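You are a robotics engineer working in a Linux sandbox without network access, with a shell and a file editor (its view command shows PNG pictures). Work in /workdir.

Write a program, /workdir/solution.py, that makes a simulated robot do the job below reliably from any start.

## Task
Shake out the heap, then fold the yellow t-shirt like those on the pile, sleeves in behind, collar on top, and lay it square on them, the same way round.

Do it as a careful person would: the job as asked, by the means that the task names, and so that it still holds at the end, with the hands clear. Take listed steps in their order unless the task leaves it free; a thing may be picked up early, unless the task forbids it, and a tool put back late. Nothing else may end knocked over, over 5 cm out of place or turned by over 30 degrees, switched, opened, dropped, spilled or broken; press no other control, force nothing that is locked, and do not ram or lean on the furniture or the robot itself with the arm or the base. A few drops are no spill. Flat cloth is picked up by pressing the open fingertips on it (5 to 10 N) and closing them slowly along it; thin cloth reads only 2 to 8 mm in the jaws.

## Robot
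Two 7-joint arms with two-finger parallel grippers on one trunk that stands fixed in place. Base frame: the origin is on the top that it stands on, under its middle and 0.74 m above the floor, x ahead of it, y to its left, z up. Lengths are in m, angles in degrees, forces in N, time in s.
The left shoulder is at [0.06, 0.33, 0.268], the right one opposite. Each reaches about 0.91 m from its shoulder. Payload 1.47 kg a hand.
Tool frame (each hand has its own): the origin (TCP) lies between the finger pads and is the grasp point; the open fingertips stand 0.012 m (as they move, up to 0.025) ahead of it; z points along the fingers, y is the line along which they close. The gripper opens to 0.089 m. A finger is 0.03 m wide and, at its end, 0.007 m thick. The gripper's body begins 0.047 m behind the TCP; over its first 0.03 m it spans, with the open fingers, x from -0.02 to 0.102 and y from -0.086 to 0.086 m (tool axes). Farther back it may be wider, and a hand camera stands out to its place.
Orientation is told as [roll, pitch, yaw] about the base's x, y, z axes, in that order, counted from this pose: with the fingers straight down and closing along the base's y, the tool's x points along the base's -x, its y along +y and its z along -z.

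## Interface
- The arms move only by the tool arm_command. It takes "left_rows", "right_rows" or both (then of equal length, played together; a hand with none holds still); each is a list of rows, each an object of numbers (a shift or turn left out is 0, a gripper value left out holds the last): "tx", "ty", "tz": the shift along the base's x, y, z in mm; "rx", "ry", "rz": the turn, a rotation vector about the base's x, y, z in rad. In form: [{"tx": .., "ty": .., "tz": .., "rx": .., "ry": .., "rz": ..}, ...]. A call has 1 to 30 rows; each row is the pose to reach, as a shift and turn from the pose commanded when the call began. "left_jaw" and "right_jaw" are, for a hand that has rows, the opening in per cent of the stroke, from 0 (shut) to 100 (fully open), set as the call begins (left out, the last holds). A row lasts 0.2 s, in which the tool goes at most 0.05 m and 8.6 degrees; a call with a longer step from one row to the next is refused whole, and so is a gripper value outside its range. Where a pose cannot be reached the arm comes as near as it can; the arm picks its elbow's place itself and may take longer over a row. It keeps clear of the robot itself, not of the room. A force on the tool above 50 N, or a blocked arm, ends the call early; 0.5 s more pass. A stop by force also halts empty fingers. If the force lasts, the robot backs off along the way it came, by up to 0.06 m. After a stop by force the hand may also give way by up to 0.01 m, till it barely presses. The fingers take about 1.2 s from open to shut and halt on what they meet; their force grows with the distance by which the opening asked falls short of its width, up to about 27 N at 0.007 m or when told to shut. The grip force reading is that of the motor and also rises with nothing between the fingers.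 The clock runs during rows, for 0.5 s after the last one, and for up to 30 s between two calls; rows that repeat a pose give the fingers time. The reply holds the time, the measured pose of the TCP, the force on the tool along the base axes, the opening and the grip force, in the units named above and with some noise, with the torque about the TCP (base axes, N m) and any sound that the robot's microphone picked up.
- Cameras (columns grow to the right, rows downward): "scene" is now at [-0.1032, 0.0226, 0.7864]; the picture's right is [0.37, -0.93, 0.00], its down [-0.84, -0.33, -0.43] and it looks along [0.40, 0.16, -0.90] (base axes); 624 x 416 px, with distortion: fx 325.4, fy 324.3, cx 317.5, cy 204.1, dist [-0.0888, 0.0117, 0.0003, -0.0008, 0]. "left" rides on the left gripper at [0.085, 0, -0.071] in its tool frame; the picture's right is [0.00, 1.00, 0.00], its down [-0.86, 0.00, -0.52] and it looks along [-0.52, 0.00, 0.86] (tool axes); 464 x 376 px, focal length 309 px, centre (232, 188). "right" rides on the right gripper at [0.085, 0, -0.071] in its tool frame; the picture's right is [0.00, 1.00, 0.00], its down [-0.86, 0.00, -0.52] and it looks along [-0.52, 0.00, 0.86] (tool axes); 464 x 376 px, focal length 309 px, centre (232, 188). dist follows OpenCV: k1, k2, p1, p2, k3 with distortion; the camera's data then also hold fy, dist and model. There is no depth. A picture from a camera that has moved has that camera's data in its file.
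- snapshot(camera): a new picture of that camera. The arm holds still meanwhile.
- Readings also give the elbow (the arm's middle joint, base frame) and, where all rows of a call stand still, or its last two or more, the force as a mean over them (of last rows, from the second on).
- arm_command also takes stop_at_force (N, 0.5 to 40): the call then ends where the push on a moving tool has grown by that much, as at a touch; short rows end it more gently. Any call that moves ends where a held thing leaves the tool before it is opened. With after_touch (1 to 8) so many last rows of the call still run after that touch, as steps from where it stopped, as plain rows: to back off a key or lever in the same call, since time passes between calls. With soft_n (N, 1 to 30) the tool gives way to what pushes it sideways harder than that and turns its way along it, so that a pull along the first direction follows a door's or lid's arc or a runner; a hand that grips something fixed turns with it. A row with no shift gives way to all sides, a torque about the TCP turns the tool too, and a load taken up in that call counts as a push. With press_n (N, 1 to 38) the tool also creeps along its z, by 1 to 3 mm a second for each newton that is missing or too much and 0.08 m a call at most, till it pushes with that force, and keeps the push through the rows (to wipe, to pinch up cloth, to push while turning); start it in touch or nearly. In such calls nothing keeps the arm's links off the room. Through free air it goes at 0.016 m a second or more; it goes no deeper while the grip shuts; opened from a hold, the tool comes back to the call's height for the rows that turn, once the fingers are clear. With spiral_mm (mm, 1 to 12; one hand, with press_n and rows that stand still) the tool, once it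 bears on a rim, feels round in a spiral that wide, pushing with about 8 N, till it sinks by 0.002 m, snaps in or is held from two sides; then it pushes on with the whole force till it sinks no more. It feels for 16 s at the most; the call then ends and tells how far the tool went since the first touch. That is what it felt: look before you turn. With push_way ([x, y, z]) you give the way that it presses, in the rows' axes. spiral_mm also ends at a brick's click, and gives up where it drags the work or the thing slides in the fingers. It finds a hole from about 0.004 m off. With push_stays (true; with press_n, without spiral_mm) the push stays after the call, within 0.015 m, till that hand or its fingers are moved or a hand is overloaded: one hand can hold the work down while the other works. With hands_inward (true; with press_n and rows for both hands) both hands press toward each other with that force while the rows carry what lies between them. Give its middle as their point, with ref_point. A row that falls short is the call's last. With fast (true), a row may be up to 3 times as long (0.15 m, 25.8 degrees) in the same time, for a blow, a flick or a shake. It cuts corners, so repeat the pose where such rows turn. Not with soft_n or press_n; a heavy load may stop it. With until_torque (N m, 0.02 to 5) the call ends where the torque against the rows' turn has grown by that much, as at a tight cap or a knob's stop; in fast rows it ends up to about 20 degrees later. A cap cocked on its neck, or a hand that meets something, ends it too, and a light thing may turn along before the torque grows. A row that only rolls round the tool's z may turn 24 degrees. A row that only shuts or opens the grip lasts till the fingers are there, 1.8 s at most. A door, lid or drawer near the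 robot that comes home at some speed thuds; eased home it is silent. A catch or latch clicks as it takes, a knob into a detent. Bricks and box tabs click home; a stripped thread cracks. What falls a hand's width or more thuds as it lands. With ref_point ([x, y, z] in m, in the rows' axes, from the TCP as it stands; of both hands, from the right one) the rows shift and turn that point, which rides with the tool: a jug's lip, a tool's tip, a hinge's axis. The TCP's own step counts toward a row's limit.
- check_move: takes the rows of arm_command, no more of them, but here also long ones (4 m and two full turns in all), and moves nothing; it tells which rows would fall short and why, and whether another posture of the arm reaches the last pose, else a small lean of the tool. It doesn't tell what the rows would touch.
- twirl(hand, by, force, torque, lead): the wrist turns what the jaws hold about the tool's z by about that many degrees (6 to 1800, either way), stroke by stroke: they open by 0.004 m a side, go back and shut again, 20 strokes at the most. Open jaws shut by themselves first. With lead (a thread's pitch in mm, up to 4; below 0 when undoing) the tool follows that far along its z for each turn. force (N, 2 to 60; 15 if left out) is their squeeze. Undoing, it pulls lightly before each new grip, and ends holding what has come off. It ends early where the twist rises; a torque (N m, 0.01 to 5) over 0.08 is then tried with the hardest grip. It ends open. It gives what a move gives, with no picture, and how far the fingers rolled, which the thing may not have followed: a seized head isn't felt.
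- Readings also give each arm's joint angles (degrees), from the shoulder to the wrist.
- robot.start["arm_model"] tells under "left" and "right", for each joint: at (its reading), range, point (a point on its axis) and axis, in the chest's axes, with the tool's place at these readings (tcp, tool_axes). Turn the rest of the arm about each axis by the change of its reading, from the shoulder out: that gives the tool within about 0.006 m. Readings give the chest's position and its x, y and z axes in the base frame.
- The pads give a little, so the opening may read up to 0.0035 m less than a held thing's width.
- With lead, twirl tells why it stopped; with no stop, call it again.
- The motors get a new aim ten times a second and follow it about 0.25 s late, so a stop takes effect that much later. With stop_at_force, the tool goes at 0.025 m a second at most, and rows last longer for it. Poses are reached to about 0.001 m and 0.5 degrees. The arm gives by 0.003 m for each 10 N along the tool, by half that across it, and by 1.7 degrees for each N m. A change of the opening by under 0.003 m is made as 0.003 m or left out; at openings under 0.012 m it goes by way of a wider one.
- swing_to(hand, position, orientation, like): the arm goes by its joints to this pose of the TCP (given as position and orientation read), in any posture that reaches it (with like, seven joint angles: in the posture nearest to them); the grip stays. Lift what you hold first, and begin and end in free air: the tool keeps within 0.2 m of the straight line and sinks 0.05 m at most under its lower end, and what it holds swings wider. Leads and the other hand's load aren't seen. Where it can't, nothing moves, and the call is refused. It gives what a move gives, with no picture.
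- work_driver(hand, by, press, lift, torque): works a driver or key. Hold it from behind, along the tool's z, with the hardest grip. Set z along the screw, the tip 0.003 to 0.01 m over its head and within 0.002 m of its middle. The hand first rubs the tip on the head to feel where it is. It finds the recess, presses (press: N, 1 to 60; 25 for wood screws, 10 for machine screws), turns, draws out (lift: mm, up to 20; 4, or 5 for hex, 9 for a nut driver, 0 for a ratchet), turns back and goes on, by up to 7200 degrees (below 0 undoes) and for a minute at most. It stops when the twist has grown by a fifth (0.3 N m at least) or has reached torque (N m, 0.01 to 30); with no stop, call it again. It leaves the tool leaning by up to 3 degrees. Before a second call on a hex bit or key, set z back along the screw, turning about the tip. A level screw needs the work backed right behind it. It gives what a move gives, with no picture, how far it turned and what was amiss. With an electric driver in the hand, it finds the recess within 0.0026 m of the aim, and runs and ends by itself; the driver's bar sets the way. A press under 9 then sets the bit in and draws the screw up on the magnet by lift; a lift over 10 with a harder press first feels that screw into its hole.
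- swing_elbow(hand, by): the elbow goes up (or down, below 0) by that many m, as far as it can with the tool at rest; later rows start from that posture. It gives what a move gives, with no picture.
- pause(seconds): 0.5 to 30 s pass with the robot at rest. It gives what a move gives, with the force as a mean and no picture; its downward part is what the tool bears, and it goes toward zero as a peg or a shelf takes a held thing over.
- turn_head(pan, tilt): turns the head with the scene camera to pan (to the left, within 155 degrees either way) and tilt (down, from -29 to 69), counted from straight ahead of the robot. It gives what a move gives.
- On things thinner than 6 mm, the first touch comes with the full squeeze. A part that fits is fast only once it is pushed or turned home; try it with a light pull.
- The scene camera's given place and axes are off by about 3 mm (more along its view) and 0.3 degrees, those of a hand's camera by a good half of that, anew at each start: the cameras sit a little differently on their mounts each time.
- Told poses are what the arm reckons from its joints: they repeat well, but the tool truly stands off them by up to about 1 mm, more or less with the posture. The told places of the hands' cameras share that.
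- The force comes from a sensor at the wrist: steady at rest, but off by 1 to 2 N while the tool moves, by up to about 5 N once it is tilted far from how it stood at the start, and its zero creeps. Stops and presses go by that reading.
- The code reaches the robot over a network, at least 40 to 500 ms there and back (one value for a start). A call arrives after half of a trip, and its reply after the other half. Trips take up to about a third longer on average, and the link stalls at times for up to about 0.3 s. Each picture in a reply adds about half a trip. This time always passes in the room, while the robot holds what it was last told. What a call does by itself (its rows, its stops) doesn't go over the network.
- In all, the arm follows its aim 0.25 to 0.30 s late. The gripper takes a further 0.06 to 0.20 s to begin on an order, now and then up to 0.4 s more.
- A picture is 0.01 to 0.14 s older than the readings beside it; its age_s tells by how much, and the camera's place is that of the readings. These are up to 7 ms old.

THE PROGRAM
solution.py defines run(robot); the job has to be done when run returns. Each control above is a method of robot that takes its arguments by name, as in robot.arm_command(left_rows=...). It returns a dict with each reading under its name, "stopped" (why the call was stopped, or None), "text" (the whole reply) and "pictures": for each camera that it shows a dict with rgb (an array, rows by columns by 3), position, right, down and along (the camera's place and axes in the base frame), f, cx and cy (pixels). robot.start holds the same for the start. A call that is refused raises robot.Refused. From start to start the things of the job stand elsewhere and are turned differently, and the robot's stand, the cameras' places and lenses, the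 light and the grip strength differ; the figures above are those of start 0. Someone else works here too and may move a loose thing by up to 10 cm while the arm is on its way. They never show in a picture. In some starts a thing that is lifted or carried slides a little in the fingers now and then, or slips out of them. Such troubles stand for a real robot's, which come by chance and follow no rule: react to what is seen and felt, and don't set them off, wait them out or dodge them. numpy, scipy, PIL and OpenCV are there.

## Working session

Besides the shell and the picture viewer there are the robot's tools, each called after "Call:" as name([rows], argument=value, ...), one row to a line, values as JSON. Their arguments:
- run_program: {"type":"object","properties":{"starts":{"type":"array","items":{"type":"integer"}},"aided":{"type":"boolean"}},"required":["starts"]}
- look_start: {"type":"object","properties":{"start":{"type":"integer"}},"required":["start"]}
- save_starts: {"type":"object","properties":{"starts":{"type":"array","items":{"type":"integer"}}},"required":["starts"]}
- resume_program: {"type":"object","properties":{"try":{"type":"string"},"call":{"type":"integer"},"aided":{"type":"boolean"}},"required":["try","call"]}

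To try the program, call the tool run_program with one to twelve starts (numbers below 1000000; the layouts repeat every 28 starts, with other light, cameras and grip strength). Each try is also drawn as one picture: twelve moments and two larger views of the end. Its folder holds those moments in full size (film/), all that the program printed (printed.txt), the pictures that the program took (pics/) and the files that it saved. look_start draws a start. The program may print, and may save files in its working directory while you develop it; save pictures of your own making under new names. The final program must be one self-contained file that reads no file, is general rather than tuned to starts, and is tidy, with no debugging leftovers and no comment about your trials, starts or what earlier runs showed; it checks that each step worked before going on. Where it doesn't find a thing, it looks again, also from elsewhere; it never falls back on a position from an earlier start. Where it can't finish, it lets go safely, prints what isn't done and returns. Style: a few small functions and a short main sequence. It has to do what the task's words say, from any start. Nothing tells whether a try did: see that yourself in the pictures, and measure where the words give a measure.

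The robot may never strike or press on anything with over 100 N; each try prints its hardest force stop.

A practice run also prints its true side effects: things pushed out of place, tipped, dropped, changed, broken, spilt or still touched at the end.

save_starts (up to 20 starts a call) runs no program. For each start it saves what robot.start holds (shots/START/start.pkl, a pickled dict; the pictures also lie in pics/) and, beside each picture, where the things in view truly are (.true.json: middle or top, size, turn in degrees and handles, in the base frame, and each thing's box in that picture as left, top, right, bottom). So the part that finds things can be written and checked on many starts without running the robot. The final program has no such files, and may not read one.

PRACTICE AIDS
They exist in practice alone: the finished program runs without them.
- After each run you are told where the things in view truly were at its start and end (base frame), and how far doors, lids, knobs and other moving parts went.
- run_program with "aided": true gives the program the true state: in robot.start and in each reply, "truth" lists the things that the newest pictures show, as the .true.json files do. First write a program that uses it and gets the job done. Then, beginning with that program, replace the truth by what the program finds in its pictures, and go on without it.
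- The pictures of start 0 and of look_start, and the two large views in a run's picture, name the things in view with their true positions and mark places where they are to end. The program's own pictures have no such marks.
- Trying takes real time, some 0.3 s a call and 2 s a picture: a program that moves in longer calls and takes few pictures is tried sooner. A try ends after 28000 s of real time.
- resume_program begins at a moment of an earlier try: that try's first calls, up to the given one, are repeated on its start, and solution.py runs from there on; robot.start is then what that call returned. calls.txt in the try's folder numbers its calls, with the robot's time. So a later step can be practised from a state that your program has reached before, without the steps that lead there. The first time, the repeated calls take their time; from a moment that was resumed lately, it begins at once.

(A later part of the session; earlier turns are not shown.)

View /workdir/tmp/a.png

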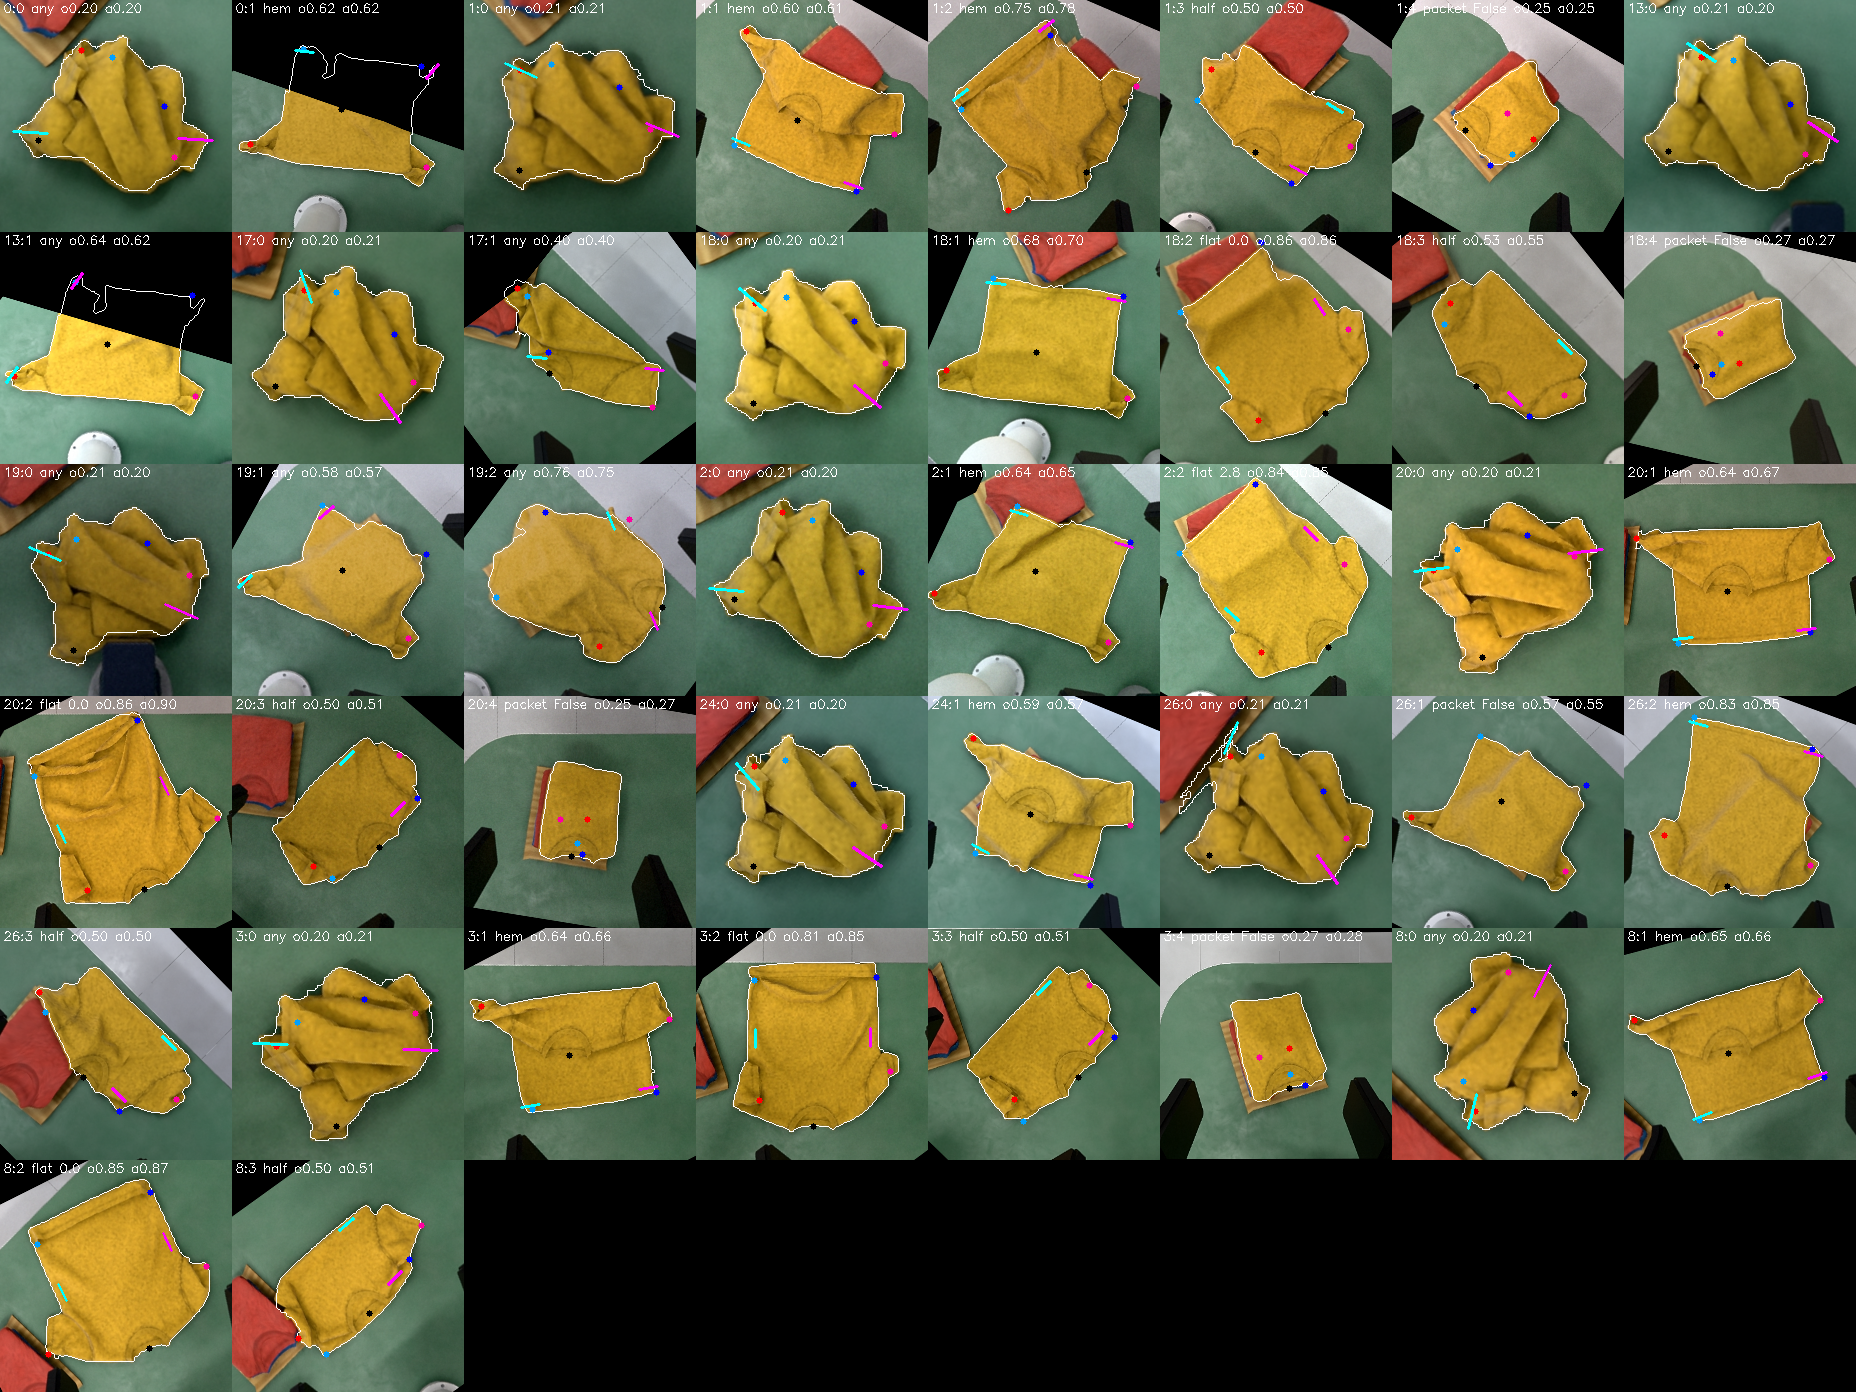

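```bash
cd /workdir && ls . src tmp runs && wc -l src/*.py && cat src/a_base.py src/b_arms.py
```

```text
.:
__pycache__
pics
runs
shots
solution.py
src
src_v1
start0
tmp

runs:
003_start1
004_start20
005_start20
006_start20
006_start23
006_start27
006_start3
007_start20
007_start23
007_start27
007_start3
008_start20
008_start23
008_start27
008_start3
009_start20
009_start27
009_start37
009_start48
009_start55
009_start9
010_start20
010_start27
010_start37
010_start48
010_start55
010_start9
011_start20
011_start23
011_start26
011_start27
011_start3
011_start9
012_start0
012_start1
012_start17
012_start19
012_start2
012_start26
013_start0
013_start1
013_start13
013_start17
013_start18
013_start19
013_start2
013_start20
013_start24
013_start26
013_start3
013_start8
014_start26
015_start3

src:
a_base.py
b_arms.py
c_see.py
d_steps.py
devrun.py
e_main.py
exp.py
harness.py
res.py

tmp:
a.png
b.png
build.sh
col.py
counter
draw_lay.py
exp.py
fake.py
fit_table.py
geo.py
layouts.json
lib0.py
lib1.py
lib2.py
looks.py
m.py
m0.png
m18.png
m27.png
m9.png
mont.py
o0.png
o16.png
outl.py
p0.png
p1.png
p2.png
t_collar.py
t_feas.py
t_flat.py
t_pile.py
t_plan.py
t_see.py
  111 src/a_base.py
  159 src/b_arms.py
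  203 src/c_see.py
  316 src/d_steps.py
    9 src/devrun.py
   27 src/e_main.py
   25 src/exp.py
   67 src/harness.py
   16 src/res.py
  933 total
"""Shake out a t-shirt, fold it like those on the pile and lay it square on them.

Every step is one two-handed hold: pinch the cloth at two spots, let it hang, lay it down.
Held by its corners the shirt is spread face up; held across its middle it falls in half;
held along one side crease that side drops behind, and the other side is turned under as the
shirt is laid on the pile.

Lengths are in m and angles in degrees. A pose on the table is (x, y, angle); points given
in a pose's frame are (along, across). A chart is an array over GRID, seen from above.
"""
from collections import namedtuple
from itertools import combinations, product

import cv2
import numpy as np
from scipy.spatial.transform import Rotation

HANDS = ("left", "right")
SIDE = {"left": 1, "right": -1}
SHOULDER = {hand: np.array([0.06, 0.33 * SIDE[hand], 0.268]) for hand in HANDS}
TIP = 0.024                     # fingertips ahead of the TCP
CAMERA = np.array([0.085, 0, -0.071 - TIP])     # hand camera from the fingertips, tool axes
CAMERA_TILT = 31
HOVER = 0.16                    # fingertip height that clears everything on the table
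HOLDS = 16                      # the most that the job may take
STAGE = np.array([0.33, 0.0])   # where the shirt is shaken
HIGH = 0.5                      # fingertip height at which the shirt hangs clear of the pile

LENGTH, WIDTH, AREA = 0.44, 0.32, 0.148         # the shirt, spread flat
PILE_LENGTH, PILE_WIDTH, PILE_TOP = 0.229, 0.189, 0.05
SEAM_TO_FOLD = 0.16             # from the bottom of the collar's seam to the fold across
CREASE = 0.091                  # from the shirt's middle to a side crease

CELL = 0.002
XS, YS = np.arange(-0.2, 0.95, CELL), np.arange(-0.65, 0.75, CELL)
GRID = np.stack(np.meshgrid(XS, YS, indexing="ij"), axis=-1)


class Setback(Exception):
    """A step did not work."""


# ---------------------------------------------------------------- geometry

def unit(angle):
    return np.array([np.cos(np.radians(angle)), np.sin(np.radians(angle))])


def azimuth(vector):
    return float(np.degrees(np.arctan2(vector[1], vector[0])))


def wrap(angle):
    return (angle + 180) % 360 - 180


def length(vectors):
    return np.linalg.norm(vectors, axis=-1)


def axes(angle):
    return np.array([unit(angle), unit(angle + 90)])


def place(pose, points):
    """From the pose's frame to the base frame."""
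    return np.asarray(points) @ axes(pose[2]) + pose[:2]


def local(pose, points):
    """From the base frame to the pose's frame."""
    return (np.asarray(points) - pose[:2]) @ axes(pose[2]).T


def lattice(along, across):
    return np.stack(np.meshgrid(along, across, indexing="ij"), axis=-1)


def at(chart, points):
    """The chart's values at these points."""
    cells = np.rint((np.asarray(points) - GRID[0, 0]) / CELL).astype(int)
    return chart[np.clip(cells[..., 0], 0, len(XS) - 1), np.clip(cells[..., 1], 0, len(YS) - 1)]


def blur(chart, sigma):
    return cv2.GaussianBlur(chart.astype(np.float32), (0, 0), sigma / CELL)


def depth_inside(mask):
    """Distance from the mask's border, negative outside."""
    inner, outer = (cv2.distanceTransform(m.astype(np.uint8), cv2.DIST_L2, 5) for m in (mask, ~mask))
    return (inner - outer) * CELL


def lack(value, wanted, scale):
    """A cost that grows as the value falls short of the wanted one."""
    return (np.maximum(wanted - value, 0) / scale) ** 2


def cheapest_pose(terms, centre, radius, step, angles, angle_cost=lambda angle: 0):
    """The pose with the least cost, and that cost; each term is (chart, points), taken as a mean."""
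    shifts = np.arange(-radius, radius + step / 2, step)
    origins = lattice(shifts, shifts).reshape(-1, 1, 2) + centre
    best, least = None, np.inf
    for angle in angles:
        cost = angle_cost(angle) + sum(at(chart, origins + np.reshape(points, (-1, 2)) @ axes(angle)).mean(axis=1)
                                       for chart, points in terms)
        if cost.min() < least:
            best, least = np.array([*origins[cost.argmin(), 0], angle]), float(cost.min())
    return best, least


# ---------------------------------------------------------------- moving

def wrist_span(hand, tip, lean):
    """How far from the shoulder the wrist has to be for this fingertip place and lean."""
    tilt = np.radians(length(lean))
    pointing = np.array([*unit(azimuth(lean)) * np.sin(tilt), -np.cos(tilt)])
    arm = tip - (TIP + 0.247) * pointing - SHOULDER[hand]
    along = arm @ pointing
    return np.hypot(along, length(arm - along * pointing) - 0.076)


def reachable_lean(hand, tip, lean):
    """The wished lean, changed as far as a very near or very far place demands."""
    radial = (tip - SHOULDER[hand])[:2]
    outward = radial / length(radial)
    if length(radial) < 0.23:
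        return lean - outward * max(0, lean @ outward + (0.23 - length(radial)) * 300)
    for share in np.linspace(0, 1, 101):
        changed = lean + (85 * outward - lean) * share
        if wrist_span(hand, tip, changed) <= 0.615:
            break
    return changed


def lean_rotation(lean):
    return Rotation.from_rotvec([lean[1], -lean[0], 0], degrees=True)


def tool_rotation(turn, lean):
    return lean_rotation(lean) * Rotation.from_euler("xz", [180, turn], degrees=True)


def tool_pose(hand, way):
    rotation = tool_rotation(way[3], reachable_lean(hand, way[:3], way[4:]))
    return way[:3] - rotation.apply([0, 0, TIP]), rotation


def wrist_turn(hand, point, turn):
    """How far the camera's side is turned from pointing away from the arm's foot."""
    return wrap(turn - azimuth(point[:2] - SHOULDER[hand][:2]))


class Arms:
    """Moves the hands along way points: fingertip x, y, z, the side that the hand's camera
    is on (an azimuth), and the lean of the fingers toward x and y."""

    TOLD_ZERO = Rotation.from_euler("y", 180, degrees=True)

    def __init__(self, robot):
        self.robot, self.reading, self.pose, self.way = robot, robot.start, {}, {}
        self.sync(HANDS)

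    def sync(self, hands):
        """Go on from where the hands truly are."""
        for hand in hands:
            position = np.array(self.reading[hand + "_position"], float)
            rotation = Rotation.from_euler("xyz", self.reading[hand + "_orientation"], degrees=True) * self.TOLD_ZERO
            pointing = rotation.apply([0, 0, 1])
            lean = unit(azimuth(pointing)) * np.degrees(np.arccos(np.clip(-pointing[2], -1, 1)))
            turn = azimuth((lean_rotation(lean).inv() * rotation).apply([1, 0, 0]))
            self.pose[hand] = position, rotation
            self.way[hand] = np.array([*position + TIP * pointing, turn, *lean])

    def holds(self, hand):
        return 0.001 < self.reading[hand + "_finger_gap"] < 0.03

    def pair(self):
        """The middle between the fingertips, the azimuth from right to left, and their distance."""
        left, right = (self.way[hand][:3] for hand in HANDS)
        return (left + right) / 2, 90 + wrap(azimuth(left - right) - 90), length((left - right)[:2])

    def rows(self, hand, ways):
        position, rotation = self.pose[hand]
        poses = [tool_pose(hand, np.array(way, float)) for way in ways]
        steps = [[*(p - position) * 1000, *(r * rotation.inv()).as_rotvec()] for p, r in poses]
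        return [dict(zip(("tx", "ty", "tz", "rx", "ry", "rz"), map(float, step))) for step in steps]

    def can_reach(self, hand, way):
        return "fall short" not in self.robot.check_move(**{hand + "_rows": self.rows(hand, [way])})["text"]

    def play(self, ways, jaw=None, **options):
        """One row for each way point."""
        for first in range(0, len(next(iter(ways.values()))), 30):
            call = dict(options)
            for hand, points in ways.items():
                call[hand + "_rows"] = self.rows(hand, points[first:first + 30])
                if jaw is not None:
                    call[hand + "_jaw"] = jaw
                self.way[hand] = np.array(points[first:first + 30][-1])
                self.pose[hand] = tool_pose(hand, self.way[hand])
            self.reading = self.robot.arm_command(**call)
            missed = max(length(self.reading[hand + "_position"] - self.pose[hand][0]) for hand in ways) > 0.012
            if missed or self.reading["stopped"] or "press_n" in options or "out of reach" in self.reading["text"]:
                self.sync(ways)
                if "press_n" in options or ("stop_at_force" in options and self.reading["stopped"]):
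                    return
                raise Setback("a move of the arms fell short")

    def move(self, paths, step=0.042, **options):
        """Straight from way point to way point, the hands in step; what a point leaves out is kept."""
        rows, last = {hand: [] for hand in paths}, {hand: self.way[hand] for hand in paths}
        shares = np.linspace(0, 1, 31)
        for points in zip(*(np.atleast_2d(path) for path in paths.values())):
            goal = {hand: np.array([*point, *last[hand][len(point):]]) for hand, point in zip(paths, points)}
            effort = np.full(30, 1e-6)
            for hand in paths:
                poses = [tool_pose(hand, last[hand] + (goal[hand] - last[hand]) * share) for share in shares]
                effort = np.maximum(effort, [max(length(p - q) / step, np.degrees((r * s.inv()).magnitude()) / 6.5)
                                             for (p, r), (q, s) in zip(poses, poses[1:])])
            total = np.r_[0, np.cumsum(effort)]
            for share in np.interp(np.linspace(0, total[-1], int(np.ceil(total[-1])) + 1)[1:], total, shares):
                for hand in paths:
                    rows[hand].append(last[hand] + (goal[hand] - last[hand]) * share)
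            last = goal
        self.play(rows, **options)

    def shift(self, hands, by, **options):
        self.move({hand: self.way[hand][:3] + by for hand in hands}, **options)

    def stay(self, hands, rows, **options):
        self.play({hand: [self.way[hand]] * rows for hand in hands}, **options)

    def carry(self, path, span=None, **options):
        """Both hands as a pair through (x, y, z, azimuth of their line)."""
        middle, line, now = self.pair()
        paths, last = {hand: [] for hand in HANDS}, np.array([*middle, line])
        for goal in np.array(path, float):
            for point in np.linspace(last, goal, int(abs(goal[3] - last[3]) / 15) + 2)[1:]:
                for hand in HANDS:
                    tip = point[:2] + SIDE[hand] * unit(point[3]) * (span or now) / 2
                    paths[hand].append([*tip, point[2], self.way[hand][3] + point[3] - line, 0, 0])
            last = goal
        self.move(paths, **options)

    def swing(self, hand, way):
        """Take an empty hand through free air to the way point, elbow up; False if there is no way."""
        position, rotation = tool_pose(hand, np.array(way, float))
        bearing = azimuth(position - SHOULDER[hand])
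        like = [-SIDE[hand] * bearing, 0, 0, 100, 0, 80, SIDE[hand] * wrist_turn(hand, position, way[3])]
        orientation = (rotation * self.TOLD_ZERO).as_euler("xyz", degrees=True)
        try:
            self.reading = self.robot.swing_to(hand=hand, position=position.tolist(),
                                               orientation=orientation.tolist(), like=list(map(float, like)))
        except self.robot.Refused:
            return False
        self.sync([hand])
        return length(self.pose[hand][0] - position) < 0.01

    def park(self, hands=HANDS):
        """Out of the scene camera's view of the table, with open fingers."""
        for hand in [*hands, hands[0]]:
            rest = np.array([0.18, 0.68 * SIDE[hand], 0.3])
            if length(self.way[hand][:3] - rest) > 0.02:
                self.swing(hand, [*rest, 70 * SIDE[hand], 0, 0])

    def picture(self, camera):
        return self.robot.snapshot(camera=camera)["pictures"][camera]
```

```bash
cd /workdir && cat src/c_see.py
```

```text
# ---------------------------------------------------------------- seeing

def mirrored(*half):
    """A line that is symmetric about its frame's first axis, from one half of its corners."""
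    return np.array([*half, *[(along, -across) for along, across in reversed(half) if across]])


PILE_OUTLINE = [mirrored((-0.106, 0), (-0.106, 0.08), (-0.09, 0.087), (0.088, 0.09), (0.111, 0.05), (0.102, 0.02))]
HEM_OUTLINE = [mirrored((0.1, -0.155), (0, -0.155))]
FLAT_OUTLINE = [mirrored((0.17, 0.132), (0.22, 0.052), (0.207, 0)), mirrored((0, -0.154), (-0.21, -0.154))]
HALF_OUTLINE = [mirrored((0.04, -0.16), (0, -0.16)), mirrored((0.232, 0.053), (0.219, 0))]

Shirt = namedtuple("Shirt", "mask view picture")


def from_above(picture, heights):
    """The picture's colours on a surface of these heights, as a chart; black where it doesn't show it."""
    rays = np.dstack([GRID, np.broadcast_to(heights, GRID.shape[:2])]) - picture["position"]
    ahead = np.maximum(rays @ picture["along"], 1e-3)
    x, y = rays @ picture["right"] / ahead, rays @ picture["down"] / ahead
    k1, k2, p1, p2, k3 = picture.get("dist", np.zeros(5))
    r = np.minimum(x * x + y * y, 3)
    radial = 1 + k1 * r + k2 * r ** 2 + k3 * r ** 3
    column = picture["cx"] + picture["f"] * (x * radial + 2 * p1 * x * y + p2 * (r + 2 * x * x))
    row = picture["cy"] + picture.get("fy", picture["f"]) * (y * radial + p1 * (r + 2 * y * y) + 2 * p2 * x * y)
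    return cv2.remap(picture["rgb"].astype(np.float32), column.astype(np.float32), row.astype(np.float32),
                     cv2.INTER_LINEAR)


def tidy(mask):
    disc = cv2.getStructuringElement(cv2.MORPH_ELLIPSE, (7, 7))
    return cv2.morphologyEx(cv2.morphologyEx(mask.astype(np.uint8), cv2.MORPH_OPEN, disc), cv2.MORPH_CLOSE, disc) > 0


def contour_of(mask):
    """The outer border of the mask's largest piece, as cells."""
    contours = cv2.findContours(mask.astype(np.uint8), cv2.RETR_EXTERNAL, cv2.CHAIN_APPROX_NONE)[0]
    return max(contours, key=cv2.contourArea) if contours else np.zeros((1, 1, 2), np.int32)


def filled(contour):
    return cv2.fillPoly(np.zeros(GRID.shape[:2], np.uint8), [contour], 1) > 0


def centre_of(mask):
    return GRID[mask].mean(axis=0)


def area_of(mask):
    return mask.sum() * CELL ** 2


def extent(mask, pose, axis, middle, half_width):
    """From where to where the mask reaches along one axis of the pose, within a band of the other."""
    points = local(pose, GRID[mask])
    band = points[np.abs(points[:, 1 - axis] - middle) < half_width, axis]
    return np.array([band.min(), band.max()] if len(band) else [0.0, 0.0])


def is_green(view):
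    red, green, blue = np.moveaxis(view, -1, 0)
    return tidy((green > 1.12 * red) & (green > 1.05 * blue) & (green > 30))


def is_red(view):
    red, green, blue = np.moveaxis(view, -1, 0)
    return tidy((green < 0.6 * red) & (green - blue < 0.3 * (red - blue)) & (blue < 0.65 * red) & (red > 60))


def is_yellow(view, region):
    """The shirt's colour, told from the slightly redder board by the hue of most cloth in the region."""
    red, green, blue = (blur(channel, 0.0015) + 1 for channel in np.moveaxis(view, -1, 0))
    hue = (green - blue) / np.maximum(red - blue, 1)
    rough = region & (blue < 0.62 * red) & (hue > 0.55) & (hue < 1.05) & (red > 30)
    return tidy(rough & (hue > np.percentile(hue[rough], 65) - 0.05)) if rough.any() else rough


def is_shown(view):
    """Neither outside the picture nor behind the black fingers."""
    return cv2.erode((view.max(axis=-1) > 45).astype(np.uint8), np.ones((5, 5))) > 0


def fit_outline(mask, lines, radius, known=True):
    """The pose at which the mask's border best follows the lines (drawn clockwise), and the share that does."""
    inner, outer = [], []
    for line in lines:
        for start, end in zip(line, line[1:]):
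            inward = unit(azimuth(end - start) - 90)
            for point in np.linspace(start, end, int(length(end - start) / 0.015) + 3)[1:-1]:
                inner += [point + inward * gap for gap in (0.004, 0.012, 0.025)]
                outer += [point - inward * gap for gap in (0.004, 0.012, 0.025)]
    chart = blur(np.where(known, mask - 0.5, 0), 0.003)
    terms = [(-chart, inner), (chart, outer)]
    pose, _ = cheapest_pose(terms, centre_of(mask), radius, 0.008, np.arange(0, 360, 5))
    pose, cost = cheapest_pose(terms, pose[:2], 0.008, 0.001, pose[2] + np.arange(-4, 4.1, 0.5))
    return pose, -cost


def find_seam(view, mask, pose, along):
    """The bottom of the dark seam round the front of the neck, near this point of the pose, and how clear it is."""
    brightness = np.log(view.sum(axis=-1) + 10)
    dark = np.clip((blur(brightness, 0.005) - blur(brightness, 0.0012)) / 0.03, -1, 1) * (depth_inside(mask) > 0.005)
    turns = np.radians(np.linspace(-70, 70, 29))
    seam, cost = min((cheapest_pose([(-dark, np.c_[depth * (1 - np.cos(turns)), width * np.sin(turns)])],
                                    place(pose, (along, 0)), 0.03, 0.0015, pose[2] + np.arange(-12, 13, 4))
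                      for depth, width in ((0.063, 0.057), (0.052, 0.06), (0.07, 0.05))), key=lambda fit: fit[1])
    return local(pose, seam[:2]), -cost


def close_picture(arms, spot, height):
    """A hand camera's picture from straight above the spot, or None if no hand gets there."""
    for hand in sorted(HANDS, key=lambda hand: abs(length(spot - SHOULDER[hand][:2]) - 0.45)):
        for turn in azimuth(spot - SHOULDER[hand][:2]) + np.array([0, -40, 40]):
            lean = unit(turn) * CAMERA_TILT
            tip = np.array([*spot - unit(turn) * 0.07 * height, height]) - tool_rotation(turn, lean).apply(CAMERA)
            if length(reachable_lean(hand, tip, lean) - lean) < 8 and arms.swing(hand, [*tip, turn, *lean]):
                if arms.reading[hand + "_finger_gap"] < 0.085:
                    arms.stay([hand], 1, jaw=100)
                picture = arms.picture(hand)
                arms.park([hand])
                return picture
    return None


class Site:
    """The table and the pile, and what it costs to lay cloth, hold a hand or pinch at each place."""

    def __init__(self, arms):
        self.arms = arms
        arms.park()
        for pan, tilt in ((10, 64), (35, 55), (-25, 55)):
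            arms.robot.turn_head(pan=pan, tilt=tilt)
            scene = arms.picture("scene")
            border = cv2.convexHull(contour_of(is_green(from_above(scene, 0))))
            self.table = filled(border)
            self.pile = self.pile_in(scene)
            if self.pile is not None:
                self.lengthwise = max(np.diff(cv2.boxPoints(cv2.minAreaRect(border)), axis=0), key=length)[::-1]
                self.measure_pile()
                return
        raise Setback("the pile was not found")

    def pile_in(self, picture):
        """The pose of the pile's top shirt, pointing to its collar, if the picture shows it."""
        view = from_above(picture, PILE_TOP - 0.005)
        red = filled(contour_of(is_red(view) & self.table))
        if area_of(red) < 0.03:
            return None
        pose, match = fit_outline(red, PILE_OUTLINE, 0.024)
        turned = np.array([*place(pose, (0.005, 0)), pose[2] + 180])
        return max(pose, turned, key=lambda pose: find_seam(view, red, pose, 0.045)[1]) if match > 0.7 else None

    def measure_pile(self):
        """Fix the pile's pose from a close picture."""
        picture = close_picture(self.arms, self.pile[:2], 0.42)
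        exact = self.pile_in(picture) if picture else None
        if exact is not None:
            self.pile = exact
        self.draw_charts()

    def draw_charts(self):
        on_pile = (np.abs(local(self.pile, GRID)) < (PILE_LENGTH / 2, PILE_WIDTH / 2)).all(axis=-1)
        self.from_pile, self.from_edge = -depth_inside(on_pile), depth_inside(self.table)
        self.drape = PILE_TOP * np.clip(1 - self.from_pile / 0.05, 0, 1)
        self.floor = 0.01 + (PILE_TOP + 0.01) * np.clip(1 - (self.from_pile - 0.035) / 0.03, 0, 1)
        from_post = length(GRID - (0.01, 0))
        from_foot = {hand: length(GRID - SHOULDER[hand][:2]) for hand in HANDS}
        on_robot = (from_post < 0.075) | (np.minimum(*from_foot.values()) < 0.085)
        self.cloth_cost = blur(2.0 * ~self.table + 1.0 * (self.from_pile < 0.02) + 8.0 * on_robot, 0.01)
        ground = np.minimum(lack(self.from_pile, 0.1, 0.04), 4) + np.minimum(lack(self.from_edge, 0.05, 0.028), 6)
        self.hand_cost, self.pinch_cost = {}, {}
        for hand, other in zip(HANDS, reversed(HANDS)):
            far = lack(-from_foot[hand], -0.55, 0.3)
            self.hand_cost[hand] = (lack(from_foot[hand], 0.25, 0.07) + lack(from_foot[other], 0.23, 0.05)
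                                    + lack(from_post, 0.16, 0.05) + lack(GRID[..., 0], 0.08, 0.05) + far)
            self.pinch_cost[hand] = (lack(from_foot[hand], 0.27, 0.06) + lack(from_foot[other], 0.28, 0.06)
                                     + lack(from_post, 0.18, 0.05) + 2 * far + ground)

    def look(self):
        """The shirt as it lies now. Also follows the pile, should it have been moved."""
        self.arms.park()
        picture = self.arms.picture("scene")
        pile = self.pile_in(picture)
        if pile is not None and length(pile[:2] - self.pile[:2]) > 0.025:
            self.pile = pile
            self.measure_pile()
        view, near_table = from_above(picture, self.drape + 0.005), self.from_edge > -0.02
        self.bare = depth_inside(is_green(from_above(picture, 0))) > 0.006
        mask = filled(contour_of(is_yellow(view, near_table)))
        if area_of(mask) < 0.005:
            raise Setback("the shirt is not to be seen on the table")
        close = close_picture(self.arms, centre_of(mask), 0.45 if area_of(mask) < 0.06 else 0.54)
        if close:
            picture, view = close, from_above(close, self.drape + 0.005)
            mask = filled(contour_of(np.where(is_shown(view), is_yellow(view, near_table), mask)))
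        return Shirt(mask, view, picture)

    def check_unmoved(self):
        """No cloth may lie where the last look showed the bare table."""
        view = from_above(self.arms.picture("scene"), 0)
        if area_of((is_yellow(view, self.table) | is_red(view)) & self.bare) > 0.001:
            raise Setback("something was moved")
```

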